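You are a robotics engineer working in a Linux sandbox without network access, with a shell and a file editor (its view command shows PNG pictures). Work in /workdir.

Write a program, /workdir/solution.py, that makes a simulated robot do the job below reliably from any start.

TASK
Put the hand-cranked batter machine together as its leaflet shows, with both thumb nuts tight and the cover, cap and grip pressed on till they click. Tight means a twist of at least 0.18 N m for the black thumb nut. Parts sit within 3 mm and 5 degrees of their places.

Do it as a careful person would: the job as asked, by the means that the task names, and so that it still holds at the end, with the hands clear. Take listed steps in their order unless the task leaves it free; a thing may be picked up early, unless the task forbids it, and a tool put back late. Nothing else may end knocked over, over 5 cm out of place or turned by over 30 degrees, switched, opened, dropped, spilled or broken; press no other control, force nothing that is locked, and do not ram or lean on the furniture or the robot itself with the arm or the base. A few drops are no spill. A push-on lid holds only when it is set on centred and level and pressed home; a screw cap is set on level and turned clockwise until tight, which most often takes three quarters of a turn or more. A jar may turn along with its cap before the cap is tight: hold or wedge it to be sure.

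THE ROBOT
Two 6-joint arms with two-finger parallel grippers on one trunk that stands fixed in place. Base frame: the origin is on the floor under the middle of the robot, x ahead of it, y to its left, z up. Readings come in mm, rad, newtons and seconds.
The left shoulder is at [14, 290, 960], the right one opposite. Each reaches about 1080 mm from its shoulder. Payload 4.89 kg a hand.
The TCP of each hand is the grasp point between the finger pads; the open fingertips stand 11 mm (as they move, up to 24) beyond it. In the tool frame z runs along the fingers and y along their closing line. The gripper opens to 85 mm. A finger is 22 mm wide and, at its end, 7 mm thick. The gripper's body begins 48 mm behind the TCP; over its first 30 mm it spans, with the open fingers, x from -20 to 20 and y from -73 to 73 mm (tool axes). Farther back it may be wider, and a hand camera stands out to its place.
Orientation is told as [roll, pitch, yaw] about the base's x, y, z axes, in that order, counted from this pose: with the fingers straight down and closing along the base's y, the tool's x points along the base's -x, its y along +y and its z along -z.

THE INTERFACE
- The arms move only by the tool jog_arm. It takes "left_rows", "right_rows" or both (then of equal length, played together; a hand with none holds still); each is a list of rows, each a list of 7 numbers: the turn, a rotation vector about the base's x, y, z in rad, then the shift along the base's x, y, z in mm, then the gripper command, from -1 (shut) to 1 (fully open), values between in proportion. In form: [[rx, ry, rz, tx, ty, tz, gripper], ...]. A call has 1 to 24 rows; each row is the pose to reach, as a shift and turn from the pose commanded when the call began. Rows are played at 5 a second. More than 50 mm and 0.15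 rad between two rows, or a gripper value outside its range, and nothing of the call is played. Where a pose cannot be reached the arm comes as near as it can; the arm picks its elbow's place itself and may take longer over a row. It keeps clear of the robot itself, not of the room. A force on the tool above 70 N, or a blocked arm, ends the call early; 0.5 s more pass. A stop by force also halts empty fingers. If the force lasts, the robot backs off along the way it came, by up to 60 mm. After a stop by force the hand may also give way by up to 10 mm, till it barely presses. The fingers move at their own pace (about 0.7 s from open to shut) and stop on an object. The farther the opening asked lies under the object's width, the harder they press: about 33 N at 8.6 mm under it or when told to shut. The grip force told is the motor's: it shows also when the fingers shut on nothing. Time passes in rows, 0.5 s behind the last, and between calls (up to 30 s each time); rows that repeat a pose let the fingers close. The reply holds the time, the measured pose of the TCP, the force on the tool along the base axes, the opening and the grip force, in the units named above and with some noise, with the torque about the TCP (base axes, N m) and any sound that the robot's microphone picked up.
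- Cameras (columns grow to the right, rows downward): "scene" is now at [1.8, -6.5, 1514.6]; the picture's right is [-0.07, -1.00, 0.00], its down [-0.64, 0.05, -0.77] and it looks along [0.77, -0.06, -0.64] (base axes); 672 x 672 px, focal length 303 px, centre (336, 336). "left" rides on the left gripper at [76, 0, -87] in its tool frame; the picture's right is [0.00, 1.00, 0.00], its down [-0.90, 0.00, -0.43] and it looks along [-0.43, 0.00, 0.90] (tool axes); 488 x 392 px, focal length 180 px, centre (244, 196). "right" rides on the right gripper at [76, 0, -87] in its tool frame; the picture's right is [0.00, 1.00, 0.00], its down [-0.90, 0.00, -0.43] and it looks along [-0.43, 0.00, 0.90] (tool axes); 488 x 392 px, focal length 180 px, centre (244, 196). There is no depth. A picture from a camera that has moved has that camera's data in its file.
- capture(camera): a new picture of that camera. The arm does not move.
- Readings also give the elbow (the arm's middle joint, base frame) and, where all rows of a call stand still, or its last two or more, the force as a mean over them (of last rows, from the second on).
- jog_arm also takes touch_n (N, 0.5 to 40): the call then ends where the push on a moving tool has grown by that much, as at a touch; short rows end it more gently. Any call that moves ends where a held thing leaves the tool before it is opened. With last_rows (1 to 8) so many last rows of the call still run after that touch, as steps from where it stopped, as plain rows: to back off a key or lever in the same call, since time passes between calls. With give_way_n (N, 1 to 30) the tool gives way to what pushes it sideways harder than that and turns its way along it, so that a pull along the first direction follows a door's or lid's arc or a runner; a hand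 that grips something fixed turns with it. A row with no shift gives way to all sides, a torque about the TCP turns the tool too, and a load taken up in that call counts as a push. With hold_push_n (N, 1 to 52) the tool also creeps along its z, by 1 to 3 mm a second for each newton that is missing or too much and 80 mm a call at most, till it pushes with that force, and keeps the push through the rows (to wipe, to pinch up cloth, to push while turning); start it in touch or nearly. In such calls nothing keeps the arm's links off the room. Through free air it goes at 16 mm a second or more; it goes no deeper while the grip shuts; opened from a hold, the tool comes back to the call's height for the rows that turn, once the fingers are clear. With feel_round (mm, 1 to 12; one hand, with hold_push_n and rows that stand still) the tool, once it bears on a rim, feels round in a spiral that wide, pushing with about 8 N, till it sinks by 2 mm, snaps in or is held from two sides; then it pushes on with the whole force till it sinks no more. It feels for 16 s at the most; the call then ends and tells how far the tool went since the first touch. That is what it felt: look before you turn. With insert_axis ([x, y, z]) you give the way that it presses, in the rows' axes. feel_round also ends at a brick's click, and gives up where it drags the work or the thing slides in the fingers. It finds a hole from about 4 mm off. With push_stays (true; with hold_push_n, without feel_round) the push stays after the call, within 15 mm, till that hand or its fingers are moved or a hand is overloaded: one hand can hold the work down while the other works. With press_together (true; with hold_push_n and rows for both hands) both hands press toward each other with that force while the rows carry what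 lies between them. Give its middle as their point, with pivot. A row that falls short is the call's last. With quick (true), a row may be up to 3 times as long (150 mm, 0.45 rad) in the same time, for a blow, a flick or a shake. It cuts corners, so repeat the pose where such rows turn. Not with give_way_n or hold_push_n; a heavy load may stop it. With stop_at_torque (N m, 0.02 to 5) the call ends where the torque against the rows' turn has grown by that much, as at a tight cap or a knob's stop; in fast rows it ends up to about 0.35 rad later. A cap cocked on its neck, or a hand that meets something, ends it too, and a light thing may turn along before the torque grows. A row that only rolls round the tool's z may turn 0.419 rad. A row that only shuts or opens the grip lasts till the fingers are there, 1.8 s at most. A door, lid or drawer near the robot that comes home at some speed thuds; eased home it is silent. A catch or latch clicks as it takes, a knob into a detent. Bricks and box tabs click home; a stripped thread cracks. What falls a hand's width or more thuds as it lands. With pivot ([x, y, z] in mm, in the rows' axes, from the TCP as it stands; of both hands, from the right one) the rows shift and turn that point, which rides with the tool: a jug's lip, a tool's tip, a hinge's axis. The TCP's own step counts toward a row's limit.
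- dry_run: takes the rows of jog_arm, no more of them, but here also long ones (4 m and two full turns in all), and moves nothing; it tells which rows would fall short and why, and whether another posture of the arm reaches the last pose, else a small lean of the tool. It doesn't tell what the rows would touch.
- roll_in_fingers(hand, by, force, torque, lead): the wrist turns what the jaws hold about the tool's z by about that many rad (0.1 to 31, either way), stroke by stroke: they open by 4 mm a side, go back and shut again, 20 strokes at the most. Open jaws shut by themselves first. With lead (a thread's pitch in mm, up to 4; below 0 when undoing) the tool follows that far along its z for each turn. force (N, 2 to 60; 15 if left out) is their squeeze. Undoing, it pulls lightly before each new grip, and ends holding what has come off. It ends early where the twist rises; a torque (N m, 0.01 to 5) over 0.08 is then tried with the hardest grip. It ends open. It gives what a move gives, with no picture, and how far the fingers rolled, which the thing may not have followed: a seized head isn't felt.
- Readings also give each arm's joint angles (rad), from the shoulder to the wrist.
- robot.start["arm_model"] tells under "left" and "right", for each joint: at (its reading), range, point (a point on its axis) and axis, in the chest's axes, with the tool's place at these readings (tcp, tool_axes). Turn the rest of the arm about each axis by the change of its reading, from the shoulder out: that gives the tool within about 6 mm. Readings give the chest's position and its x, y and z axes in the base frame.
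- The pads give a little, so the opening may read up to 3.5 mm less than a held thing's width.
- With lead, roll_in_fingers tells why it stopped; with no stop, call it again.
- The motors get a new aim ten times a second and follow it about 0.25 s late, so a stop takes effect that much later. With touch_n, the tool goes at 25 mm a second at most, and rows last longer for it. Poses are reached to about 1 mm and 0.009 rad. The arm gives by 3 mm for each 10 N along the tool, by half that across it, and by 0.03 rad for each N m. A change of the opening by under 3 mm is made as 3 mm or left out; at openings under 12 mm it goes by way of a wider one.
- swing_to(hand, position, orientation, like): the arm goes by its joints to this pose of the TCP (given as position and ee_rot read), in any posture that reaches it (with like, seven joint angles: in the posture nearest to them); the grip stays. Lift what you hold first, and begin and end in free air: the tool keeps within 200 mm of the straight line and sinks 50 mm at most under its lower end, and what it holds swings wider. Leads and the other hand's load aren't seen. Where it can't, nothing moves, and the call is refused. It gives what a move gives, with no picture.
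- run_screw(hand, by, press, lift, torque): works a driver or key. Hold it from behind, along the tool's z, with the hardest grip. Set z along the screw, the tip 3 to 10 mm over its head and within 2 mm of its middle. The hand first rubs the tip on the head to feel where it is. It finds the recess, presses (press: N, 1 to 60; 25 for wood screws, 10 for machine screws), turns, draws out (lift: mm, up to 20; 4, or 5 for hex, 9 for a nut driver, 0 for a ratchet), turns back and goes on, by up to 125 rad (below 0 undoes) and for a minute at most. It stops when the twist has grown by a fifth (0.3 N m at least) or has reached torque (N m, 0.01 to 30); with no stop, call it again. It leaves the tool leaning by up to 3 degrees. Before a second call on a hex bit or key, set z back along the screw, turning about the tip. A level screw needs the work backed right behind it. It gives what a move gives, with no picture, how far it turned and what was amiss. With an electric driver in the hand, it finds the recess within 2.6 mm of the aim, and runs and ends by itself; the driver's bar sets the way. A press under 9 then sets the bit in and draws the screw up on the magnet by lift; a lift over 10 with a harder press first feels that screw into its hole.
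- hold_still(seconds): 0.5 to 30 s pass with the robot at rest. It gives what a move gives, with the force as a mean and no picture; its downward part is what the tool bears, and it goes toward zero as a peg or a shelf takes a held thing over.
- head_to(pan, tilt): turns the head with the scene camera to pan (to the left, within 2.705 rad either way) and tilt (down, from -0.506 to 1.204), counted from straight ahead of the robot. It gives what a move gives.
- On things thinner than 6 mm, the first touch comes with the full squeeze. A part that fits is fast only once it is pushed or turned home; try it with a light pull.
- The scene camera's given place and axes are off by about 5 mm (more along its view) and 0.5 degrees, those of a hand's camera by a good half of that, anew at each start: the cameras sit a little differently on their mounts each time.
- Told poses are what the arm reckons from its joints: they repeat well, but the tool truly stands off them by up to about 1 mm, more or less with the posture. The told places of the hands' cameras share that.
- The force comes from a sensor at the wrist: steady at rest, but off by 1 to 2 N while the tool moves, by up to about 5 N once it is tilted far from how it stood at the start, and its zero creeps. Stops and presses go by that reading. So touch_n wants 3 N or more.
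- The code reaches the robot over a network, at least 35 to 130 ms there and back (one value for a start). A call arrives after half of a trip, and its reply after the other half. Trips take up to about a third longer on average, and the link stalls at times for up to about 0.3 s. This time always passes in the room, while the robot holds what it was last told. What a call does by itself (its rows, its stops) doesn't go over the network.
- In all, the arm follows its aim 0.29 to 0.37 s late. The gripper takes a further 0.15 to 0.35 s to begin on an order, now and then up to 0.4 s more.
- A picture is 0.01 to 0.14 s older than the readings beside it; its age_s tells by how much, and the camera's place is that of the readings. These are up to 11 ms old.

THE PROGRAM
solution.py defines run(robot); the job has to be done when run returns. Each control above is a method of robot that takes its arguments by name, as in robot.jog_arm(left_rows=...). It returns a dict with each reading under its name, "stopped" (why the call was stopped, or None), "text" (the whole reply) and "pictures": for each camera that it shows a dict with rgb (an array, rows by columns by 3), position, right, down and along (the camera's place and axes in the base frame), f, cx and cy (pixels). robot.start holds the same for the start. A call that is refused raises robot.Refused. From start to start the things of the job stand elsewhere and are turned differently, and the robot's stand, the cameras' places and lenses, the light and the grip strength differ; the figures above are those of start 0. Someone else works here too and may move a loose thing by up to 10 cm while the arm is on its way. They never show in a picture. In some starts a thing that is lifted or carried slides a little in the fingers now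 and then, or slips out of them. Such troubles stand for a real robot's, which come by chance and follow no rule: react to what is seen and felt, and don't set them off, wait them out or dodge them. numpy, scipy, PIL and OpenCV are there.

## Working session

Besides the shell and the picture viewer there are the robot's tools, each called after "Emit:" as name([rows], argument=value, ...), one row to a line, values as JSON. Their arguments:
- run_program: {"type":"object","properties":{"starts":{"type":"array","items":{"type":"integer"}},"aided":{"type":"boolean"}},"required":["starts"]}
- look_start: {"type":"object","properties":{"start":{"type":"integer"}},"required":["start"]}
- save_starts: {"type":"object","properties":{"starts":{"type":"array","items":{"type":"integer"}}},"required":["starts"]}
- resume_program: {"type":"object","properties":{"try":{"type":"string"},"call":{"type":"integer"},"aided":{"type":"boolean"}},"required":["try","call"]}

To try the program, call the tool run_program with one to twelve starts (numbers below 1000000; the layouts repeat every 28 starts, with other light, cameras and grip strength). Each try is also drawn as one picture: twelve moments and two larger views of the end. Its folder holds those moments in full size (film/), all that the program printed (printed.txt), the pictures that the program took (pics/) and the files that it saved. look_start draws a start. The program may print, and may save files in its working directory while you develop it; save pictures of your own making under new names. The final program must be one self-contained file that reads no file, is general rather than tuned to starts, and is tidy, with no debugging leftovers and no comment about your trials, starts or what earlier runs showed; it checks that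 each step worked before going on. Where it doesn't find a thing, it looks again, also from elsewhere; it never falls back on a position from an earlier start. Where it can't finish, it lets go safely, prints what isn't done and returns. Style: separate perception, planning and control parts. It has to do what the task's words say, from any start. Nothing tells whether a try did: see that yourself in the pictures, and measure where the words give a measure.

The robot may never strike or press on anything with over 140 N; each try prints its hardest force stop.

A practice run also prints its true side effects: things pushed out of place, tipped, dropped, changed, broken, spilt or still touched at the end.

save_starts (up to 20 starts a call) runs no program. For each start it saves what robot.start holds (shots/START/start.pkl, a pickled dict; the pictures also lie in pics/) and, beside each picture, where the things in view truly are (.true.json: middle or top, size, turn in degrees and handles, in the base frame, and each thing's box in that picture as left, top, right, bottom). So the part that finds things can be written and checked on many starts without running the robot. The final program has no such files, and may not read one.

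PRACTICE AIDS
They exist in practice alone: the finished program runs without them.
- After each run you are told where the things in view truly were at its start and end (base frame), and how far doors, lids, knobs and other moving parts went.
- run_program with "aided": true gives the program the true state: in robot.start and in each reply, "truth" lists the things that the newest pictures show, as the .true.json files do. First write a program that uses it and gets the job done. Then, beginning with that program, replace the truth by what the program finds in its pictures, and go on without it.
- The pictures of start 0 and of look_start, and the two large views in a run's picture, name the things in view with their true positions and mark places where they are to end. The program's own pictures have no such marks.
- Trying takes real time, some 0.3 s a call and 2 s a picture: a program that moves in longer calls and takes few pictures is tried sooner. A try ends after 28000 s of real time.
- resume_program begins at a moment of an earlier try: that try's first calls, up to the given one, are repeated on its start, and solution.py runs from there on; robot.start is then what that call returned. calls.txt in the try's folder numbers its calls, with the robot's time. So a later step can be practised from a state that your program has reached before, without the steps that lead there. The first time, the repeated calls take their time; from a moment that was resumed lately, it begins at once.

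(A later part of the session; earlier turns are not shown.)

```bash
cd /workdir && cat src/c_finding.py && cat w/beat.py
```

```text
# ======================================================================================
# Perception: finding the things on the table and keeping track of them
# ======================================================================================

# What each thing is spotted by: the height and colour of its widest face, and that face's period.
FACES = {"stand": (BASE_TOP, "green", 180), "bowl": (91, "cream", 0), "bridge": (PLATE, "green", 180),
         "holder": (HOLDER_TOP, "wood", 180), "large gear": (12, "red", 20), "small gear": (12, "gold", 40),
         "nut": (9, "black", 0), "grip": (22, "brown", 0), "cap": (7, "red", 0), "cover": (27, "clear", 180),
         "crank": (CRANK_TOP, "steel", 360)}
FALLEN_FACES = {"fallen beater": (5, "white", 360), "fallen grip": (12, "brown", 360),
                "fallen nut": (14, "black", 180), "fallen cap": (10, "red", 180),
                "fallen small gear": (15, "gold", 180), **dict.fromkeys(CRANK_EDGES, (11, "steel", 360))}
GEAR_DISCS = {"small gear": 13.0, "large gear": 27.0}
FOUND, SEEN = 0.15, 0.3

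# For shapes whose yaw is spotted only roughly: the span of the turns to try in degrees, and how many.
TURNS_TO_TRY = {"small gear": (40, 6), "large gear": (20, 6), "fallen beater": (30, 10), "fallen grip": (360, 40),
                "fallen nut": (180, 20), "fallen cap": (180, 20), **dict.fromkeys(CRANK_EDGES, (360, 2))}

# Red (1) and green (-1) spots of the leaflet's print: across the sheet, and up it.
LEAFLET_SPOTS = np.array([
    [-66, 18, 1], [-164, 22, 1], [150, 48, 1], [50, 76, 1], [-10, 88, 1], [50, 134, 1], [152, 146, 1], [-64, 48, 1],
    [-194, 24, -1], [70, 26, -1], [186, 34, -1], [116, 36, -1], [20, 38, -1], [116, 62, -1], [186, 62, -1],
    [-136, 110, -1], [-36, 110, -1], [166, 110, -1], [46, 112, -1], [-174, 118, -1]])


def ground_grid(cell, height):
    x, y = np.meshgrid(*(np.arange(low, high, cell) for low, high in WORK_AREA.T))
    return np.stack([x, y, np.full_like(x, height)], -1)


def along_outline(outline, step):
    """Points at even steps round a closed outline."""
    closed = np.r_[outline, outline[:1]]
    lengths = np.r_[0, np.cumsum(np.linalg.norm(np.diff(closed, axis=0), axis=1))]
    stations = np.linspace(0, lengths[-1], max(4, int(lengths[-1] / step)), endpoint=False)
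    return np.stack([np.interp(stations, lengths, column) for column in closed.T], -1)


def complex_slope(image):
    return (ndimage.gaussian_filter(image, (0.8, 0.8, 0), order=(0, 1, 0))
            + 1j * ndimage.gaussian_filter(image, (0.8, 0.8, 0), order=(1, 0, 0)))


def face_pattern(outlines, half):
    """Kernels for a face, given in cells: its area against its surround, and its edges' directions."""
    area = np.zeros((2 * half + 1, 2 * half + 1), np.float32)
    cv2.fillPoly(area, [np.round(outlines[0] + half).astype(np.int32)], 1)
    surround = cv2.dilate(area, np.ones((7, 7))) - cv2.dilate(area, np.ones((3, 3)))
    edges = np.zeros(area.shape, np.complex64)
    for outline in outlines:
        points = along_outline(outline, 0.5)
        tangents = unit(np.roll(points, -1, 0) - np.roll(points, 1, 0)) @ [1, 1j]
        cols, rows = np.round(points + half).astype(int).T
        np.add.at(edges, (rows, cols), -tangents ** 2)
    edges /= np.abs(edges).sum()
    return area / area.sum() - surround / surround.sum(), edges.real, edges.imag


def spot(view, kind, foot, count=3):
    """The likeliest upright poses of a part anywhere in the view, each with a score up to 1."""
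    height, colour, period = (FACES | FALLEN_FACES)[kind]
    outlines = min(SHAPES[kind], key=lambda piece: abs(piece[0] - height) - 0.1 * piece[2])[3]
    if kind in GEAR_DISCS:
        outlines, period = [arc(GEAR_DISCS[kind])], 0
    middle = (outlines[0].max(0) + outlines[0].min(0)) / 2
    radius = np.linalg.norm(outlines[0] - middle, axis=1).max()
    cell = 3.0 if radius > 50 else 2.0
    grid = ground_grid(cell, foot + height)
    pixels = view.project(grid)
    shown = view.shows(pixels)
    slope = complex_slope(sample(view.channels, pixels))
    edges = (slope ** 2).sum(2) / ((np.abs(slope) ** 2).sum(2) + 0.025 ** 2) * shown
    likeness = view.likeness(colour, pixels) * shown
    if kind == "fallen beater":
        likeness = ndimage.grey_closing(likeness, 8)
    layers = (0 * likeness, 2 * edges.real * likeness, 2 * edges.imag * likeness) if colour == "steel" \
        else (likeness, edges.real, edges.imag)
    yaws = -np.arange(0, max(period * DEG, 1e-6), 3 * cell / radius)
    scores = np.array([sum(cv2.filter2D(layer.astype(np.float32), -1, kernel, borderType=cv2.BORDER_CONSTANT)
                           for layer, kernel in zip(layers, face_pattern(
                               [(line - middle) @ pose(yaw=yaw)[:2, :2].T / cell for line in outlines],
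                               int(radius / cell) + 5))) for yaw in yaws]) / 2
    best = scores.max(0)
    rows, cols = np.nonzero((best == ndimage.maximum_filter(best, 2 * int(radius / cell) + 1)) & (best > 0.25))
    places = sorted(zip(best[rows, cols], rows, cols), reverse=True)[:count]
    return [(pose(*grid[row, col, :2], foot, yaws[scores[:, row, col].argmax()]) @ pose(*-middle), float(score))
            for score, row, col in places]


def upright(kind, height=0.0):
    """The spread of a fit that keeps a part upright."""
    return 5, 5, height, 0, 0, 0 if kind in (*ROUND, "beater") else 0.1


def locate(view, part, others, reach=5.0, yaws=(0.0,), spread=None):
    """A part's pose near where it is thought to be, and how sure the picture makes that (0 to 1)."""
    if part.shape() != part.kind:
        resting = RESTING[part.shape()]
        frame, quality = locate(view, Part(part.shape(), part.pose @ inverse(resting)), others, reach, yaws)
        return frame @ resting, quality
    frame, _ = search(view, part, others, reach, yaws)
    frame, support = refine([view], part.at(frame), others, spread or upright(part.kind))
    edges = Edges(view, part.at(frame), others, most=200)
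    return frame, support * min(1.0, 2 * edges.colouring(frame))


def trial_turns(shape):
    """The turns to try on a shape whose yaw is known only roughly."""
    span, count = TURNS_TO_TRY.get(shape, (0, 1))
    return (np.arange(count) - count // 2) * span / count * DEG


def align_square(view, gear):
    """Of the poses that leave a gear's teeth as they are, the one that also fits its square."""
    x, y = np.meshgrid(*[np.arange(-10, 10.1, 0.5)] * 2)
    height = HUB_TOP + 5 if gear.kind == "large gear" else FACES[gear.kind][0]
    patch = sample(view.channels, view.project(carry(gear.pose, np.stack([x, y, 0 * x + height], -1))))
    slope = complex_slope(patch)[np.hypot(x, y) < 7.5]
    angle = np.angle((slope ** 4 / (np.abs(slope) ** 3 + 1e-12)).sum()) / 4
    turns = np.arange(-4, 5) * FACES[gear.kind][2] * DEG
    note("square", round(angle / DEG, 1))
    frame = gear.pose @ pose(yaw=turns[np.argmin(np.abs(wrap(turns - angle, np.pi / 2)))])
    return frame @ pose(yaw=np.pi) if gear.kind == "large gear" and yaw_of(frame) > 0 else frame


def shows_bore(view, part):
    """Whether a standing nut or cap has a dark hole where its closed top should be."""
    rings = np.insert([arc(2.5), arc(6.5)], 2, CORNERS[part.kind][:, 2].max(), axis=2)
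    middle, around = sample(view.rgb[..., 0], view.project(carry(part.pose, rings)))
    note("bore %.2f" % (middle.min() / np.median(around)))
    return middle.min() < 0.55 * np.median(around)


def locate_gripped(view, part, others):
    """A part's pose once the fingers have shut on it, which squares flat sides up with the pads."""
    yaws = [yaw for yaw in trial_turns(part.shape()) if abs(yaw) < 0.5]
    if part.kind == "large gear":
        yaws = (0, np.pi / 2 if part.pose[0, 0] < 0 else -np.pi / 2)
    frame, _ = locate(view, part, others, 4.0, yaws)
    note("gripped", part.kind, fmt(frame), "q %.2f" % _, "nominal", fmt(part.pose))
    return align_square(view, part.at(frame)) if part.shape() == "small gear" else frame


def likeliest_slip(edges, frame, pivot, spread, count):
    """The best of so many random slips about the pivot: the part's pose after it, and its score."""
    draws = np.random.default_rng(0).normal(size=(count, 6))
    points, scores = carry(inverse(pivot), edges.points), []
    for slips in np.split(draws * spread, count // 500):
        moved = np.einsum("nij,pj->pni", Rotation.from_rotvec(slips[:, 3:]).as_matrix(), points) + slips[:, :3]
        scores.append(np.tanh(edges.strength(edges.view.project(carry(frame @ pivot, moved))) / 0.06).sum(0))
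    scores = np.concatenate(scores) - 1.5 * (draws ** 2).sum(1)
    slip = draws[scores.argmax()] * spread
    return frame @ pivot @ motion(slip[:3], slip[3:]) @ inverse(pivot), scores.max()


def locate_carried(view, part, others, width):
    """A held part's pose: the one that it had, unless the picture shows that it has slid or tipped."""
    pivot = inverse(part.pose) @ pose(*carry(view.tool, (0, 0, fingertip(width) - 6)), yaw_of(view.tool))
    droop = 0.08 if part.kind == "bowl" else 0.004
    firm, slid, tipped = np.array([(0.4, 0.3, 0.4, 0.004, 0.004, 0.004), (0.6, 0.3, 5, 0.004, 0.004, 0.004),
                                   (1.5, 0.4, 5, droop, 0.1, 0.004)])
    edges = Edges(view, part, others, most=400)
    if len(edges.points) < 15:
        return part.pose
    result, (_, best) = part.pose, likeliest_slip(edges, part.pose, pivot, firm, 1000)
    for spread, count, lead in ((slid, 2000, 8), (tipped, 15000, 10 if part.kind == "beater" else 22)):
        frame, score = likeliest_slip(edges, part.pose, pivot, spread, count)
        note("carried" if lead == 8 else "  or", part.kind, fmt(part.pose), "->", fmt(frame), "n %d from %.0f to %.0f" % (len(edges.points), best, score))
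        if score > best + lead:
            result, best = refine([view], part.at(frame), others, spread / 2, pivot, (5, 3, 2, 1.5))[0], score
    return result


class Find(NamedTuple):
    """A shape in a pose, with its score in the best view and the support that all views give it."""
    shape: Part
    score: float
    support: float


def find_shape(views, shape, foot):
    """The likeliest find of a shape at this height anywhere in the views, or None."""
    spots = [(score * unit(view.camera[:3, 3] - frame[:3, 3])[2], view, frame)
             for view in views for frame, score in spot(view, shape, foot)]
    best, found, reach = FOUND, None, 5.0
    if shape in CRANK_EDGES:    # a bare, slim bar: its own shadow and the rims of other things look much like it
        reach = 22.0
        spots = [(score, view, frame) for score, view, frame in spots
                 if view.shows(view.project(carry(frame, CORNERS[shape]))).mean() > 0.9]
    for score, view, frame in sorted(spots, key=lambda each: -each[0]):
        if score > best:
            frame, quality = locate(view, Part(shape, frame), [], reach, trial_turns(shape))
            if score * quality > best:
                best, found = score * quality, Part(shape, frame)
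    return found and Find(found, best, refine(views, found, [], upright(shape))[1])


def find_part(views, part):
    """A loose part's pose, or None; one that a hand has gone for may have fallen over, or onto something."""
    feet = (REST_TOP, 0.0) if part.kind == "bridge" else (0.0, BASE_TOP)
    ways = [(part.kind, feet[0], 1.15)]
    if part.handled or part.kind == "grip":
        ways += [(part.kind, feet[1], 1.0)]
        ways += [(shape, 0.0, 0.56 if shape in CRANK_EDGES else 1.0)
                 for shape in FALLEN_FACES if shape.endswith(part.kind)]
    finds = [(find.score * find.support * favour, find) for shape, foot, favour in ways
             if shape in FACES | FALLEN_FACES and (find := find_shape(views, shape, TABLE + foot))]
    note("found", part.kind, *("| %s %s %.2f %.2f" % (f.shape.kind[:6], fmt(f.shape.pose), f.score, f.support) for _, f in finds))
    if not finds:
        return None
    _, (shape, _, support) = max(finds, key=lambda each: each[0])
    if part.handled and shape.kind == part.kind:
        propped, better = refine(views, shape, [], (5, 5, 5, 0.15, 0.15, 0.05), reaches=(5, 4, 3, 2, 1.5))
        note("found propped", fmt(propped), round(better, 2))
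        if better > support + 0.2:
            return propped
    return shape.pose @ RESTING[shape.kind] if shape.kind == part.kind or support > 0.5 else None


def find_leaflet(views):
    """The pose of the middle of the leaflet's lower edge, or None."""
    across, up, sign = LEAFLET_SPOTS.T
    spots = np.c_[across, up * np.sin(LEAFLET_LEAN), up * np.cos(LEAFLET_LEAN)]
    places = ground_grid(6.0, TABLE).reshape(-1, 3)
    best = (0.3, None)
    for yaw in np.arange(-130, -49, 2) * DEG:
        points = places[:, None] + carry(pose(yaw=yaw), spots)
        total, count = 0.0, 0.0
        for view in views:
            pixels = view.project(points)
            shown = view.shows(pixels)
            total = total + np.clip(sample(view.channels[..., 1], pixels) * sign / 0.08, -1, 1) * shown
            count = count + shown
        agreement = total / np.maximum(count, 1)
        scores = np.minimum(agreement[:, sign > 0].mean(1), agreement[:, sign < 0].mean(1))
        if scores.max() > best[0]:
            best = (scores.max(), pose(*places[scores.argmax()], yaw))
    note("leaflet", best[0])
    return best[1]


class Bench:
    """What is known of the things on the table."""

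    def __init__(self):
        self.leaflet = Part("leaflet", None)
        self.parts = [self.leaflet] + [Part(kind, None) for kind in (*FACES, "nut", "small gear")]
        self.machine = self.of_kind("stand")

    def of_kind(self, kind):
        return [part for part in self.parts if part.kind == kind]

    def loose(self, kind):
        return [part for part in self.of_kind(kind) if part not in self.machine]

    def others(self, *left_out):
        return [part for part in self.parts if part.pose is not None and part not in left_out]

    def landmark(self):
        """The part that tells best where the machine stands."""
        return [part for part in self.machine if part.kind in ("stand", "bridge")][-1]

    def move(self, part, frame):
        """Notes a part's new pose, and those of its riders."""
        for rider in self.parts:
            if rider.base is part:
                self.move(rider, frame @ inverse(part.pose) @ rider.pose)
        part.pose = frame

    def move_machine(self, landmark_pose):
        stand = self.machine[0]
        self.move(stand, landmark_pose @ inverse(self.landmark().pose) @ stand.pose)

    def sight(self, view, part, reach=8.0, yaws=(0.0,)):
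        """Corrects a part's pose from a close view; tells whether it is there."""
        frame, quality = locate(view, part, self.others(part), reach, yaws)
        note("sight", part.kind, fmt(frame), "q %.2f moved %.1f" % (quality, distance(frame, part.pose)))
        if quality > SEEN and part is self.landmark():
            self.move_machine(frame)
        elif quality > SEEN:
            self.move(part, frame)
        return quality > SEEN

    def recognise(self, view, part):
        """Tells anew, from a close view, how a part stands or lies."""
        for other in self.others(part):
            view.mask_part(other)
        frame = find_part([view], part)
        note("recognise", part.shape(), fmt(part.pose), "->", frame is not None and (part.at(frame).shape(), fmt(frame)))
        if frame is not None and distance(frame, part.pose) < 80:
            part.pose = frame

    def sight_machine(self, view, load):
        """Tells whether the machine is still there; a held bridge hides too much of it to correct its pose by."""
        mark = self.landmark()
        if load.kind == "bridge":
            return locate(view, mark, self.others(mark))[1] > SEEN
        return self.sight(view, mark)

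    def sight_crank(self, view, crank):
        """Notes how far the crank has turned on its axle, from which it droops a little."""
        level = pose(*self.landmark().pose[:2, 3], crank.pose[2, 3], yaw_of(crank.pose))
        crank.pose, _ = locate(view, crank.at(level @ motion(turn=(0, CRANK_DROOP, 0))), self.others(crank), 0.0,
                               np.arange(-30, 31, 1.5) * DEG, (0, 0, 0, 0, 0, 0.1))
        note("crank", fmt(crank.pose), "q %.2f" % _)

    def survey(self, views):
        """Finds the things anew, the large ones first; gives those that the views don't show."""
        if self.leaflet.pose is None:
            self.leaflet.pose = find_leaflet(views)
        if self.leaflet.pose is None:
            return list(self.parts)
        loose = [part for kind in FACES for part in sorted(self.loose(kind), key=lambda part: part.handled)]
        loose += [part for part in self.loose("beater") if part.handled]
        missing, hiding = [], [self.leaflet]
        for part in [self.landmark(), *loose]:
            for view, thing in itertools.product(views, hiding):
                view.mask_part(thing)
            laden = part in self.machine and len(self.machine) > 1
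            frame = self.find_machine(views) if laden else find_part(views, part)
            if frame is None and part.base in (None, *self.machine, *missing):
                missing.append(part)
            hiding = self.enter(part, frame) if frame is not None else []
        return missing

    def find_machine(self, views):
        """The pose of the landmark, which the parts on it partly hide; or None."""
        mark, best = self.landmark(), (SEEN, None)
        views = sorted(views, key=lambda view: distance(view.camera, mark.pose))[:2]
        spots = [frame for view in views for frame, _ in spot(view, mark.kind, mark.pose[2, 3])]
        for start in [mark.pose] + [frame for frame in spots if distance(frame, mark.pose) < 150]:
            start = min((start, start @ pose(yaw=np.pi)), key=lambda frame: angle_between(frame, mark.pose))
            rest = [part.at(start @ inverse(mark.pose) @ part.pose) for part in self.machine if part is not mark]
            frame, _ = search(views[0], mark.at(start), rest, 20.0, np.arange(-10, 11, 2) * DEG)
            frame, support = refine(views, mark.at(frame), rest, upright(mark.kind))
            best = max(best, (support, frame), key=lambda find: find[0])
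        note("machine", round(best[0], 2), best[1] is not None and fmt(best[1]))
        return best[1]

    def enter(self, part, frame):
        """Notes a part that was found; gives it together with what belongs to it."""
        if part.pose is None:
            part.pose = frame
            if part.kind == "holder":
                self.parts += [Part("beater", frame @ pose(x, 0, HOLDER_TOP), part) for x in (-SLOT_X, SLOT_X)]
            if part.kind == "bridge":
                self.parts.append(Part("rest", at_height(frame, TABLE)))
        if part in self.machine:
            self.move_machine(frame)
            return self.machine[1:] if part.kind == "bridge" else self.machine
        self.move(part, frame)
        part.base = None
        return [each for each in self.parts if part in (each, each.base)]


def wire_probes():
    """Places on a beater's wires and shaft, and on both sides of them: three sets, in the beater's frame."""
    half = np.array([[10, -89.7], [17.7, -78.5], [16.3, -41.5], [2, -33]])
    loop = along_outline(np.r_[half, half[::-1] * [-1, 1]], 5)
    across = 4.5 * unit(np.roll(loop, 1, 0) - np.roll(loop, -1, 0))[:, ::-1] * [1, -1]
    heights = np.r_[-83:-38:6, -27:-12:4, 7:22:4]
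    points = np.r_[loop, np.c_[0 * heights, heights]]
    across = np.r_[across, np.c_[np.interp(heights, (-38, 7), (4.5, 7.5)), 0 * heights]]
    return np.insert([points, points + across, points - across], 0, 0, axis=2)


WIRE_PROBES, BLADE_MIDDLE = wire_probes(), pose(z=-60)


def wire_scores(views, frames):
    """For each pose of a beater, how well the views show its wires brighter than what is beside them (up to 1)."""
    points = WIRE_PROBES.reshape(-1, 3) @ frames[:, :3, :3].transpose(0, 2, 1) + frames[:, None, :3, 3]
    total, count = 0.0, 20.0
    for view in views:
        pixels = view.project(points)
        wire, *sides = np.split(sample(view.rgb[..., 2], pixels), 3, axis=1)
        shown = view.shows(pixels[:, :wire.shape[1]])
        total = total + (np.tanh((wire - np.maximum(*sides)) / 0.1).clip(-0.2) * shown).sum(1)
        count = count + shown.sum(1)
    return total / count


def fit_wires(views, frames):
    """Breeds the best of these poses of a fallen beater with ever smaller changes; gives a pose and its score."""
    random = np.random.default_rng(0)
    for size in np.geomspace(1, 0.12, 8):
        best = frames[np.argsort(wire_scores(views, frames))[-30:]]
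        changes = scatter(random, 900, size * np.array([3, 1.5, 1.5, 0.04, 0.08, 0.12]))
        frames = np.r_[best, np.repeat(best, 30, axis=0) @ changes]
    scores = wire_scores(views, frames)
    return frames[scores.argmax()], float(scores.max())


def scatter(random, count, spread):
    draws = random.normal(size=(count, 6)) * spread
    changes = np.tile(np.eye(4), (count, 1, 1))
    changes[:, :3, :3], changes[:, :3, 3] = Rotation.from_rotvec(draws[:, 3:]).as_matrix(), draws[:, :3]
    return BLADE_MIDDLE @ changes @ inverse(BLADE_MIDDLE)


def spot_blade(view, height):
    grid = ground_grid(2.0, height)
    pixels = view.project(grid)
    blue = sample(view.rgb[..., 2], pixels)
    ridges = np.tanh((blue - cv2.GaussianBlur(blue, None, 2)) / 0.06) * view.shows(pixels)
    level = [pose(yaw=yaw) @ motion(turn=(0, np.pi / 2, 0)) @ inverse(BLADE_MIDDLE) for yaw in np.arange(0, 360, 6) * DEG]
    scores = []
    for frame in level:
        kernel = np.zeros((87, 87), np.float32)
        cols, rows = np.round(carry(frame, WIRE_PROBES)[..., :2] / 2 + 43).astype(int).T
        np.add.at(kernel, (rows, cols), np.array([2, -1, -1]) / len(rows) / 4)
        scores.append(cv2.minMaxLoc(cv2.filter2D(ridges, -1, kernel))[1::2])
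    k = max(range(60), key=scores.__getitem__)
    return scores[k][0], motion(grid[scores[k][1][::-1]]) @ level[k]


def find_beater(views):
    spots = sorted(((*spot_blade(view, TABLE + height), view) for view in views for height in (5, 28, 114)), key=lambda s: -s[0])
    fits = []
    for score, frame, view in spots[:4]:
        frames = frame @ scatter(np.random.default_rng(0), 4000, np.array([0, 1, 1.5, 0.06, 0.2, 0.2]))
        frames[:, :3, 3] += np.outer(np.linspace(-20, 20, 4000), unit((view.camera - frame @ BLADE_MIDDLE)[:3, 3]))
        fits.append(fit_wires(views, frames))
    note([(round(s[0],2),round(f[1],2)) for s,f in zip(spots,fits)])
    return max(fits, key=lambda fit: fit[1])
```

```bash
cd /workdir && cat src/d_planning.py src/e_control.py
```

```text
# ======================================================================================
# Planning: the steps, the grasps, and the ways over the things on the table
# ======================================================================================

class Step(NamedTuple):
    """A step of the leaflet: a kind of part goes to an offset from the part of an earlier step."""
    name: str
    kind: str
    base: str
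    offset: np.ndarray


STEPS = [
    Step("bowl", "bowl", "stand", pose(z=BASE_TOP)),
    Step("bridge", "bridge", "stand", pose(z=SHOULDER)),
    Step("left thumb nut", "nut", "bridge", pose(-POST_X, 0, PLATE)),
    Step("right thumb nut", "nut", "bridge", pose(POST_X, 0, PLATE)),
    Step("left beater", "beater", "bridge", pose(-SLOT_X, 0, PLATE)),
    Step("right beater", "beater", "bridge", pose(SLOT_X, 0, PLATE)),
    Step("left small gear", "small gear", "left beater", pose(z=COLLAR, yaw=np.pi)),
    Step("right small gear", "small gear", "right beater", pose(z=COLLAR)),
    Step("large gear", "large gear", "bridge", pose(z=PLATE)),
    Step("cover", "cover", "bridge", pose(z=PLATE)),
    Step("crank", "crank", "large gear", pose(z=HUB_TOP)),
    Step("cap", "cap", "large gear", pose(0.3, 0, CAP_FOOT)),
    Step("grip", "grip", "crank", pose(CRANK_LENGTH, 0, CRANK_TOP)),
]


class Seat(NamedTuple):
    """How a kind of part goes in."""
    entry: float            # the height over its place at which it meets its seat
    rest: float = 0.0       # the height at which it rests until it is screwed or pressed home
    stand_off: float = 0.0  # the share of the camera's way to the seat that the hand goes for a look
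    slack: float = 1.8      # how far above its rest it may stop and yet be in
    feel: float = 4.0       # how widely it may feel round without dragging its seat along


SEATS = {"bowl": Seat(8, stand_off=1.0), "bridge": Seat(22, stand_off=0.4), "nut": Seat(12, rest=7.5),
         "beater": Seat(BLADE), "small gear": Seat(20, slack=3.0), "large gear": Seat(15, stand_off=0.3),
         "cover": Seat(25, rest=1.3, stand_off=0.6), "crank": Seat(20, slack=3.5),
         "cap": Seat(11, rest=1.5, slack=3.0, feel=2.5), "grip": Seat(21, rest=3.0, slack=4.0, feel=2.0)}


class Pinch(NamedTuple):
    """A place to take a part by."""
    width: float            # between the fingers
    tips: tuple             # where the fingers end, in the frame of its shape
    yaws: tuple = (0,)      # of the hand on the part, in degrees; each also turned by half a turn
    leans: tuple = (0,)     # in degrees; each either way
    flare: float = 0.0      # of the wall between the fingers, in degrees
    spare: bool = False     # it only serves to get the part out of a tight place, to a free one

    def holds(self):
        """The tool's poses in that frame; leaning fingers take the part nearer to their lower corner."""
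        for yaw, flip, lean in itertools.product(self.yaws, (0, np.pi), np.unique(np.outer(self.leans, (DEG, -DEG)))):
            aside = np.clip(13 * np.sin(lean), -6, 6)
            yield (motion(self.tips + (11 - abs(aside)) * abs(np.sin(lean)) * UP, (self.flare * DEG, 0, 0))
                   @ tool_pose(0, 0, 0, yaw * DEG + flip, lean) @ pose(-aside, 0, -fingertip(self.width)))


def askew(width, tips, yaw=0):
    """Spare pinches, straight and askew, on a light part that the closing fingers square up."""
    return [Pinch(width, tips, yaws, (0, 15, 30, 42, 52), spare=True) for yaws in ((yaw,), (yaw - 20, yaw + 20))]


# The surest pinch comes first.
PINCHES = {
    "bowl": [Pinch(4, (0, -77, 69), flare=4.5)],
    "bridge": [Pinch(74, (0, 0, -5), leans=(0, 10)), Pinch(74, (0, 0, 1.5))],
    "nut": [Pinch(27.5, (0, 0, 4)), Pinch(27.5, (0, 0, 7.5)), Pinch(27.5, (0, 0, 3), leans=(10, 20, 35)),
            Pinch(27.5, (0, 0, 3), (0, 5, 10), (28, 42, 52), spare=True)],
    "beater": [Pinch(10, (0, 0, 5.5), (0, 90), (0, 10, 20, 30))],
    "small gear": [Pinch(31, (0, 0, 2), tuple(range(10, 180, 20)), (0, 10, 20, 35)),
                   Pinch(31, (0, 0, 4), tuple(range(10, 180, 20)), (28, 42, 52), spare=True)],
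    "large gear": [Pinch(10, (0, 0, 30), (0, 90), (0, 10, 25))],
    "cover": [Pinch(68.5, (0, 0, 8), (0, 12, -12), (0, 15)), Pinch(68.5, (0, 0, 14), (0, 24, -24), (0, 15, 25)),
              *(Pinch(42, (x, 0, 10), leans=(0, 15, 25)) for x in (-SLOT_X - 2, SLOT_X + 2))],
    "crank": [Pinch(15, (25, 0, 1.5), leans=(0, 10, 20)), Pinch(24, (0, 0, 1.5), (0, 15, -15), (0, 10, 20)),
              Pinch(8, (CRANK_LENGTH, 0, 11), (0, 30, 60, 90, 120, 150), (0, 15)),
              Pinch(15, (25, 0, 1.5), leans=(35, 50), spare=True),
              Pinch(8, (CRANK_LENGTH, 0, 13), tuple(range(0, 180, 15)), (30, 45), spare=True)],
    "cap": [Pinch(19, (0, 0, 2.5), leans=(0, 10, 20, 28, 40)),
            Pinch(19, (0, 0, 2.5), (0, 5, 10), (34, 43, 52), spare=True)],
    "grip": [Pinch(25, (0, 0, 14), leans=(0, 15, 25)), Pinch(25, (0, 0, 14), (0, 5, 10), (35, 50), spare=True)],
    "fallen beater": [Pinch(10, (81, 0, 2), leans=(0, 12, 24, 33, 47)), Pinch(7, (38, 0, 2), leans=(0, 15, 30)),
                      Pinch(40, (0, 0, 1), leans=(0, 15, 30)), *askew(10, (81, 0, 2)), *askew(7, (38, 0, 2))],
    "fallen grip": [Pinch(25, (6.5, 0, 2), leans=(0, 15, 24, 33, 42)), *askew(25, (6.5, 0, 2)),
                    *askew(36.5, (0, 0, 2), 90)],
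    "fallen small gear": [Pinch(31, (0, 0, 3), leans=(0, 22, 38, 52)), *askew(12, (0, 0, 12), 90)],
    **{shape: [Pinch(8, (13, 27 * side, 2), leans=(38, 52)), *askew(9, (0, -5 * side, 4), 90)]
       for shape, side in CRANK_EDGES.items()},
    "upturned nut": [Pinch(27.5, (0, 0, 2), leans=(0, 12, 22, 38, 52)), *askew(27.5, (0, 0, 2))],
    "upturned cap": [Pinch(19, (0, 0, 2), leans=(0, 12, 22, 38, 52)), *askew(19, (0, 0, 2))],
}
PINCHES |= {f"fallen {kind}": PINCHES[f"upturned {kind}"] + askew(height, (0, 0, 2), 90)
            for kind, height in (("nut", 17), ("cap", 14))}
QUARTER_TURNED = {"upturned nut": "fallen nut", "fallen nut": "nut", "upturned cap": "fallen cap", "fallen cap": "cap",
                  "fallen small gear": "small gear", **dict.fromkeys(CRANK_EDGES, "crank")}
SIDES = {"left": 1, "right": -1}
WIDE_OPEN, LONGEST_STRETCH, WIDEST_ROLL = 85.0, 805.0, 2.9


def rest_pose(side):
    return tool_pose(520, 400 * SIDES[side], 1030)


def survey_poses(round_number):
    """Places from which to look over the table; each round looks from somewhere else."""
    shift, sideways, yaw = [(0, 0, 0), (-70, -60, 0.5), (-20, 70, -0.5)][round_number]
    return [(side, tool_pose(x + shift, y + sideways, 1030, yaw)) for side, x, y in
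            (("right", 780, -150), ("right", 880, -350), ("left", 800, 20), ("left", 780, 200))]


class Posture:
    """The arm behind a tool pose: its heading, stretch and last joint's roll, and its wrist's links."""

    def __init__(self, side, tool):
        shoulder = np.array([60, 420 * SIDES[side], 960])
        wrist = carry(tool, (0, 0, -242))
        x, y, _ = wrist - shoulder
        self.heading = np.arctan2(y, x) + SIDES[side] * np.arcsin(min(1, 134 / np.hypot(x, y)))
        across = pose(yaw=self.heading)[:3, 1]
        link = unit(np.cross(tool[:3, 2], across))
        corner = wrist - 100 * link
        forearm = corner + 134 * SIDES[side] * across
        self.stretch = np.linalg.norm(forearm - shoulder)
        self.roll = abs(np.arctan2(link @ tool[:3, 1], -link @ tool[:3, 0]))
        self.reachable = (300 < self.stretch < LONGEST_STRETCH and self.roll < WIDEST_ROLL
                          and abs(tool[:3, 2] @ across) < 0.8)
        self.links = np.linspace([wrist, corner, forearm], [corner, forearm, 0.7 * forearm + 0.3 * shoulder],
                                 4).reshape(-1, 3)


@functools.lru_cache
def hand_spheres(width):
    """Points on the gripper and its camera, and spheres that fill its body: rows of x, y, z and radius."""
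    points = [(x, *point) for half, corners in hand_links(width) for x in (-half, 0, half)
              for point in along_outline(cv2.convexHull(np.float32(corners))[:, 0], 8)]
    for low, high in (((66, -14, -118), (101, 14, -83)), ((-55, -16, -120), (-32, 16, -82))):
        points += itertools.product(*np.linspace(low, high, 4).T)
    return np.array([(*point, 0) for point in points] + [(0, 0, z, 40) for z in range(-220, -99, 20)])


@functools.lru_cache
def surface(kind):
    points = np.array([(*point, z) for z, _, _, outlines in SHAPES[kind] for point in along_outline(outlines[0], 8)])
    return points[np.unique(points // 8, axis=0, return_index=True)[1]]


class Hand(NamedTuple):
    """A hand as the planner sees it: its opening, and the surface of its load in the tool frame."""
    side: str
    width: float
    load: np.ndarray = np.zeros((0, 3))


class Terrain:
    """The things on the table as solid down to it, with the distance to them from all places above it."""

    CELL, HEIGHT = np.array([4.0, 4.0, 2.0]), 300.0
    ORIGIN = np.r_[WORK_AREA[0], TABLE]

    def __init__(self, parts):
        ground = np.full(((WORK_AREA[1] - WORK_AREA[0] + [120, 0]) / self.CELL[:2]).astype(int), -1, np.float32)
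        lines = [(carry(part.pose, np.c_[line, np.full(len(line), z)]) - self.ORIGIN) / self.CELL
                 for part in parts for z, _, _, outlines in SHAPES[part.kind] for line in outlines]
        for line in sorted(lines, key=lambda line: line[:, 2].max()):
            cv2.fillPoly(ground, [np.round(line[:, 1::-1]).astype(np.int32)], float(line[:, 2].max()) + 0.5)
        free = np.arange(self.HEIGHT / self.CELL[2]) > ground[..., None]
        self.space = ndimage.distance_transform_edt(free, sampling=self.CELL)

    def spheres(self, hand, tool):
        own, links = hand_spheres(round(hand.width)), Posture(hand.side, tool).links
        return (np.r_[carry(tool, np.r_[own[:, :3], hand.load]), links],
                np.r_[own[:, 3], np.zeros(len(hand.load)), np.full(len(links), 55)])

    def gaps(self, points):
        index = np.clip(np.round((points - self.ORIGIN) / self.CELL), 0, np.array(self.space.shape) - 1).astype(int)
        return self.space[tuple(index.T)] + np.maximum(points[:, 2] - TABLE - self.HEIGHT, 0)

    def room(self, hand, tool):
        """The least distance from the hand and its wrist to any thing; only the fingertips may near the table."""
        points, radii = self.spheres(hand, tool)
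        margins = np.maximum(0.1 * np.linalg.norm(points - tool[:3, 3], axis=1) - 4, 0.5)
        return float((self.gaps(points) - radii).min()) if np.all(points[:, 2] - radii > TABLE + margins) else 0.0

    def free_poses(self, shape, near):
        """For each yaw, a part's pose well inside the table's edges, with room about it and near another pose."""
        places = np.array(list(itertools.product(range(670, 830, 15), range(-380, 290, 15), [TABLE])))
        poses = []
        for yaw in (np.arange(90, 271, 15) if shape in FALLEN_FACES else np.arange(0, 360, 15)) * DEG:
            points = places[:, None] + carry(pose(yaw=yaw), surface(shape))
            room = self.gaps(points.reshape(-1, 3)).reshape(len(places), -1).min(1) * (points[..., 0].min(1) > 600)
            best = np.argmax(np.minimum(room, 55) - 0.08 * np.linalg.norm(places - near[:3, 3], axis=1))
            if room[best] > 8:
                poses.append(pose(*places[best], yaw) @ RESTING[shape])
        return poses

    def lifted(self, hand, tool, margin=25.0):
        """The pose raised until it has a margin to all things and to the table."""
        points, radii = self.spheres(hand, tool)
        lift = max(0.0, TABLE + margin - points[:, 2].min())
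        while (self.gaps(points + lift * UP) - radii).min() < margin:
            lift += 4
        return raised(tool, lift)

    def route(self, hand, start, end):
        """Poses that lead from above the start to above the end, bowed towards the robot if need be; or None."""
        yaws, leans = [], []
        for tool in (start, end):
            heading = Posture(hand.side, tool).heading
            yaws.append(heading + wrap(yaw_of(tool @ FINGERS_DOWN) - heading))
            leans.append(inverse(pose(*tool[:3, 3], yaws[-1])) @ tool)
        for margin, bow in itertools.product((25, 14), (0, 60, 130, 220)):
            shares = np.linspace(0, 1, 2 + int(max((distance(start, end) + 3 * bow) / 15, np.ptp(yaws) / 0.12)))
            line = [pose(-bow * np.sin(np.pi * share)) @ motion(between(start, end, share)[:3, 3])
                    @ pose(yaw=np.interp(share, (0, 1), yaws)) @ between(*leans, share) for share in shares]
            heights = np.array([self.lifted(hand, tool, margin)[2, 3] for tool in line])
            heights = np.minimum(np.maximum.accumulate(heights), np.maximum.accumulate(heights[::-1])[::-1])
            route = [at_height(tool, height) for tool, height in zip(line, ndimage.maximum_filter1d(heights, 3))]
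            if all(Posture(hand.side, tool).reachable for tool in route[1:]):
                return route
        return None


class Grasp(NamedTuple):
    """The hand as it comes down, the part's pose, the tool's pose in the part's frame, and the width there."""
    hand: Hand
    frame: np.ndarray
    hold: np.ndarray
    width: float


def awkwardness(terrain, hand, tool, lift):
    """The cost of a pose from which the hand must be able to look down and to rise; infinite where it can't."""
    lean = tilt_of(tool @ FINGERS_DOWN)
    if lean > 70 * DEG or (tool @ NOMINAL_MOUNT - tool)[2, 3] < 15:
        return np.inf
    low, high = Posture(hand.side, tool), Posture(hand.side, raised(tool, lift))
    if not (low.reachable and high.reachable) or low.roll > WIDEST_ROLL - 0.1:
        return np.inf
    room = terrain.room(hand, tool)
    if room < 3:
        return np.inf
    return (0.01 * max(0, 25 - room) ** 2 + max(0, 9 - room) + 0.5 * low.roll + max(0, high.stretch - 740) / 25
            + 4 * lean + 10 * max(0, lean - 0.9))


def plan_setting(terrain, hand, kind, hold, goals):
    """The cost and the pose of the goal in which a part is best set down, with room to let go."""
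    hand = Hand(hand.side, min(WIDE_OPEN, hand.width + 14))
    if not goals or SEATS[kind].rest and not Posture(hand.side, tool_pose(*raised(goals[0], 90)[:3, 3])).reachable:
        return np.inf, None
    clear = 8 if goals[0][2, 3] < TABLE + BASE_TOP - 1 else 20
    return min(((awkwardness(terrain, hand, raised(goal @ hold, clear), SEATS[kind].entry + 30), goal)
                for goal in goals), key=lambda way: way[0])


def plan_look(terrain, hand, kind, hold, goal):
    """The tool's pose for a look at the seat, past the part in the hand."""
    over = terrain.lifted(hand, goal @ hold)
    for share in np.linspace(SEATS[kind].stand_off, 0, 6):
        tool = terrain.lifted(hand, pose(*share * (goal - over @ NOMINAL_MOUNT)[:2, 3]) @ over)
        if Posture(hand.side, raised(tool, 20)).stretch < LONGEST_STRETCH - 15:
            return tool
    return over


def plan_close_look(things, part):
    """The side and the pose of the hand that gets its camera lowest over a part, keeping within the work area."""
    terrain, ways = Terrain(things), []
    x, y = np.clip(part.corners().mean(0)[:2], WORK_AREA[0] + (0, 110), WORK_AREA[1] - 110)
    for side, yaw, short in itertools.product(SIDES, np.arange(0, 360, 30) * DEG, (0, 50, 100, 200)):
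        tool = tool_pose(x - short, y, TABLE + 70, yaw) @ pose(-NOMINAL_MOUNT[0, 3])
        tool = terrain.lifted(Hand(side, WIDE_OPEN), tool)
        posture = Posture(side, at_height(tool, max(tool[2, 3], TABLE + 240)))
        if posture.reachable:
            ways.append((tool[2, 3] + 2 * short + 15 * posture.roll + 0.05 * posture.stretch, side, tool))
    return min(ways, key=lambda way: way[0])[1:]


def plan_grasp(others, tools, part, goals):
    """The best grasp that takes a part to one of the goals, or None; tools tells where each hand is now."""
    terrain, shape = Terrain(others), part.shape()
    surroundings = Terrain([other for other in others if other is not part.base]) if part.base else terrain
    ways = []
    for rank, pinch in enumerate(PINCHES[shape]):
        if pinch.spare and (ways or any(goal[2, 3] > TABLE + SHOULDER for goal in goals)):
            break
        for side, hold in itertools.product(tools, inverse(RESTING[shape]) @ list(pinch.holds())):
            setting_cost, goal = plan_setting(terrain, Hand(side, pinch.width), part.kind, hold, goals)
            for frame, slack in itertools.product(like_poses(shape, part.pose), (24, 14)):
                hand, tool = Hand(side, min(WIDE_OPEN, pinch.width + slack)), frame @ hold
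                cost = (setting_cost + awkwardness(surroundings, hand, tool, BLADE + 30 if part.base else 60)
                        + distance(tools[side], tool) / 400 + 0.6 * angle_between(tools[side], tool))
                if cost < np.inf:
                    ways.append((cost + 2 * rank - slack / 10, Grasp(hand, frame, hold, pinch.width), goal))
    for _, grasp, goal in sorted(ways, key=lambda way: way[0])[:40]:
        loaded = Hand(grasp.hand.side, grasp.width, carry(inverse(grasp.hold), surface(part.kind)))
        if terrain.route(loaded, grasp.frame @ grasp.hold, goal @ grasp.hold):
            note("plan", shape, grasp.hand[:2], fmt(grasp.frame @ grasp.hold @ FINGERS_DOWN), "room %.0f cost %.1f set" % (surroundings.room(grasp.hand, grasp.frame @ grasp.hold), _), fmt(goal @ grasp.hold @ FINGERS_DOWN))
            return grasp
    return None


def plan_detour(others, tools, part, goals):
    """The poses on a free place by way of which a part has to go, if it can't go straight to the goals.

    A small part that has landed wrongly gets a quarter turn towards upright, where there is room for that.
    """
    terrain, shape = Terrain(others), part.shape()
    detour = terrain.free_poses(QUARTER_TURNED[shape], part.pose) if shape in QUARTER_TURNED else []
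    return detour if plan_grasp(others, tools, part, detour or goals) else terrain.free_poses(shape, part.pose)


# ======================================================================================
# Control: one arm's moves
# ======================================================================================

class Mishap(Exception):
    """Something went wrong that another try may put right."""


class Arm:
    """One arm with its gripper and camera, and the part that it holds."""

    ROWS, TURN_STEP, ROLL_STEP = 24, 0.14, 0.41
    GIVE = np.array([0.15, 0.15, 0.45])     # mm for each newton

    def __init__(self, robot, side):
        self.robot, self.side = robot, side
        self.mounts = []
        self.opening = WIDE_OPEN
        self.part, self.hold = None, None
        self.clicked, self.pops = False, 0
        self.read(robot.start)
        self.aim, self.readings = self.pose, 1

    def read(self, reply):
        self.pose = motion(reply[f"{self.side}_position"],
                           Rotation.from_euler("xyz", reply[f"{self.side}_ee_rot"]).as_rotvec()) @ FINGERS_DOWN
        self.width, self.force = reply[f"{self.side}_width"], np.array(reply[f"{self.side}_force"])
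        self.roll_range = reply.get(f"{self.side} joints allow a turn about the tool's z of", (0.0, 0.0))
        self.clicked |= any(sound in str(reply.get("heard")) for sound in ("snap", "click"))
        self.pops += str(reply.get("heard")).count("pop")

    def hand(self, opening=None):
        if self.part:
            return Hand(self.side, self.width, carry(inverse(self.hold), surface(self.part.kind)))
        return Hand(self.side, self.opening if opening is None else opening)

    def play(self, poses, **options):
        """Plays poses as rows; tells whether they all ran.

        Rows count from the commanded pose, which is kept track of as the aim: each reading lies a little
        off it, so it is averaged over them, and taken anew when a call ends elsewhere.
        """
        grip = float(np.clip(2 * self.opening / WIDE_OPEN - 1, -1, 1))
        for first in range(0, len(poses), self.ROWS):
            batch = poses[first:first + self.ROWS]
            rows = [np.r_[turn_between(self.aim, each), (each - self.aim)[:3, 3], grip].tolist() for each in batch]
            if not self.jog(rows, batch[-1], **options):
                return False
        return True

    def jog(self, rows, end, **options):
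        reply = self.robot.jog_arm(**{f"{self.side}_rows": rows}, **options)
        self.read(reply)
        elsewhere = reply["stopped"] or "hold_push_n" in options or distance(end, self.pose) > 2.5
        self.readings = 1 if elsewhere else min(self.readings + 1, 8)
        self.aim = between(end, self.pose, 1 / self.readings)
        if self.part and self.width < self.opening + 1.2:
            self.let_go()
            raise Mishap("it slipped out of the fingers")
        return not reply["stopped"]

    def move(self, *waypoints, step=40.0, settle=1, **options):
        """Goes through the waypoints at an even pace of this step a row."""
        points = [self.aim, *waypoints]
        times = np.cumsum([0] + [max(distance(a, b) / step, angle_between(a, b) / self.TURN_STEP, 1e-6)
                                 for a, b in zip(points, points[1:])])
        stations = np.interp(np.linspace(0, times[-1], int(np.ceil(times[-1])) + 1)[1:-1], times, range(len(points)))
        poses = [between(points[int(station)], points[int(station) + 1], station % 1) for station in stations]
        return self.play(poses + [points[-1]] * (1 + settle), **options)

    def rise(self, height):
        return self.move(raised(self.aim, height), step=15.0)

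    def touch(self, end, force=5.0, step=2.0):
        """Goes towards a pose until it touches something; tells whether it did."""
        return not self.move(end, step=step, settle=0, touch_n=force)

    def open_to(self, opening):
        self.opening = min(opening, WIDE_OPEN)
        self.play([self.aim])

    def grab(self, part, hold, width):
        """Shuts the fingers as far as a firm grip needs; tells whether they hold something of this width."""
        self.open_to(max(0.0, width - 10))
        if abs(self.width - width) < 2.5:
            self.part, self.hold = part, hold
        return self.part is not None

    def let_go(self):
        self.part = None
        self.open_to(self.width + 14)

    def push(self, force, *waypoints, **options):
        """Pushes down with a force, on the spot or through waypoints, and eases off."""
        self.move(self.aim, *waypoints, settle=3, hold_push_n=force, insert_axis=[0, 0, -1], **options)
        if np.linalg.norm(self.force) > 2.5:
            self.aim = motion(-self.GIVE * self.force) @ self.pose
            self.move(self.pose)

    def tug(self):
        """Pulls lightly upwards; tells whether that was resisted."""
        start = self.pose
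        return self.touch(raised(start, 6), step=1.5) and distance(start, self.pose) < 2.5

    def draw_up(self, height):
        """Lifts the held part, or lets go of it if it is stuck."""
        if self.touch(raised(self.aim, height), force=12.0, step=5.0):
            self.let_go()
            self.rise(35)
            raise Mishap("it is stuck")

    def load_pose(self):
        return self.pose @ inverse(self.hold)

    def roll(self, angle, sink=0.0, **options):
        """Rolls the upright hand clockwise, as seen from above, while it sinks."""
        shares = np.linspace(0, 1, int(abs(angle) / self.ROLL_STEP) + 2)[1:]
        rows = [[0.0, 0.0, -angle * share, 0.0, 0.0, -sink * share, 2 * self.opening / WIDE_OPEN - 1]
                for share in shares]
        return self.jog(np.array(rows).tolist(), raised(swung(self.aim, self.aim, -angle), -sink), **options)

    def twist(self, angle, lead, torque):
        """Turns what is between the fingers, stroke by stroke; tells whether the torque was reached."""
        reply = self.robot.roll_in_fingers(hand=self.side, by=angle, lead=lead, torque=torque)
        self.read(reply)
        self.aim, self.readings, self.opening = self.pose, 1, self.width
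        return "torque asked for" in str(reply["stopped"])

    def look(self, calibrate=False):
        """A new view; with the fingers wide open it can also show how the camera sits on the hand."""
        picture = self.robot.capture(camera=self.side)["pictures"][self.side]
        if calibrate:
            self.mounts.append(find_mount(picture))
        return View(picture, max(self.mounts, key=lambda found: found[1])[0], self.width)
```

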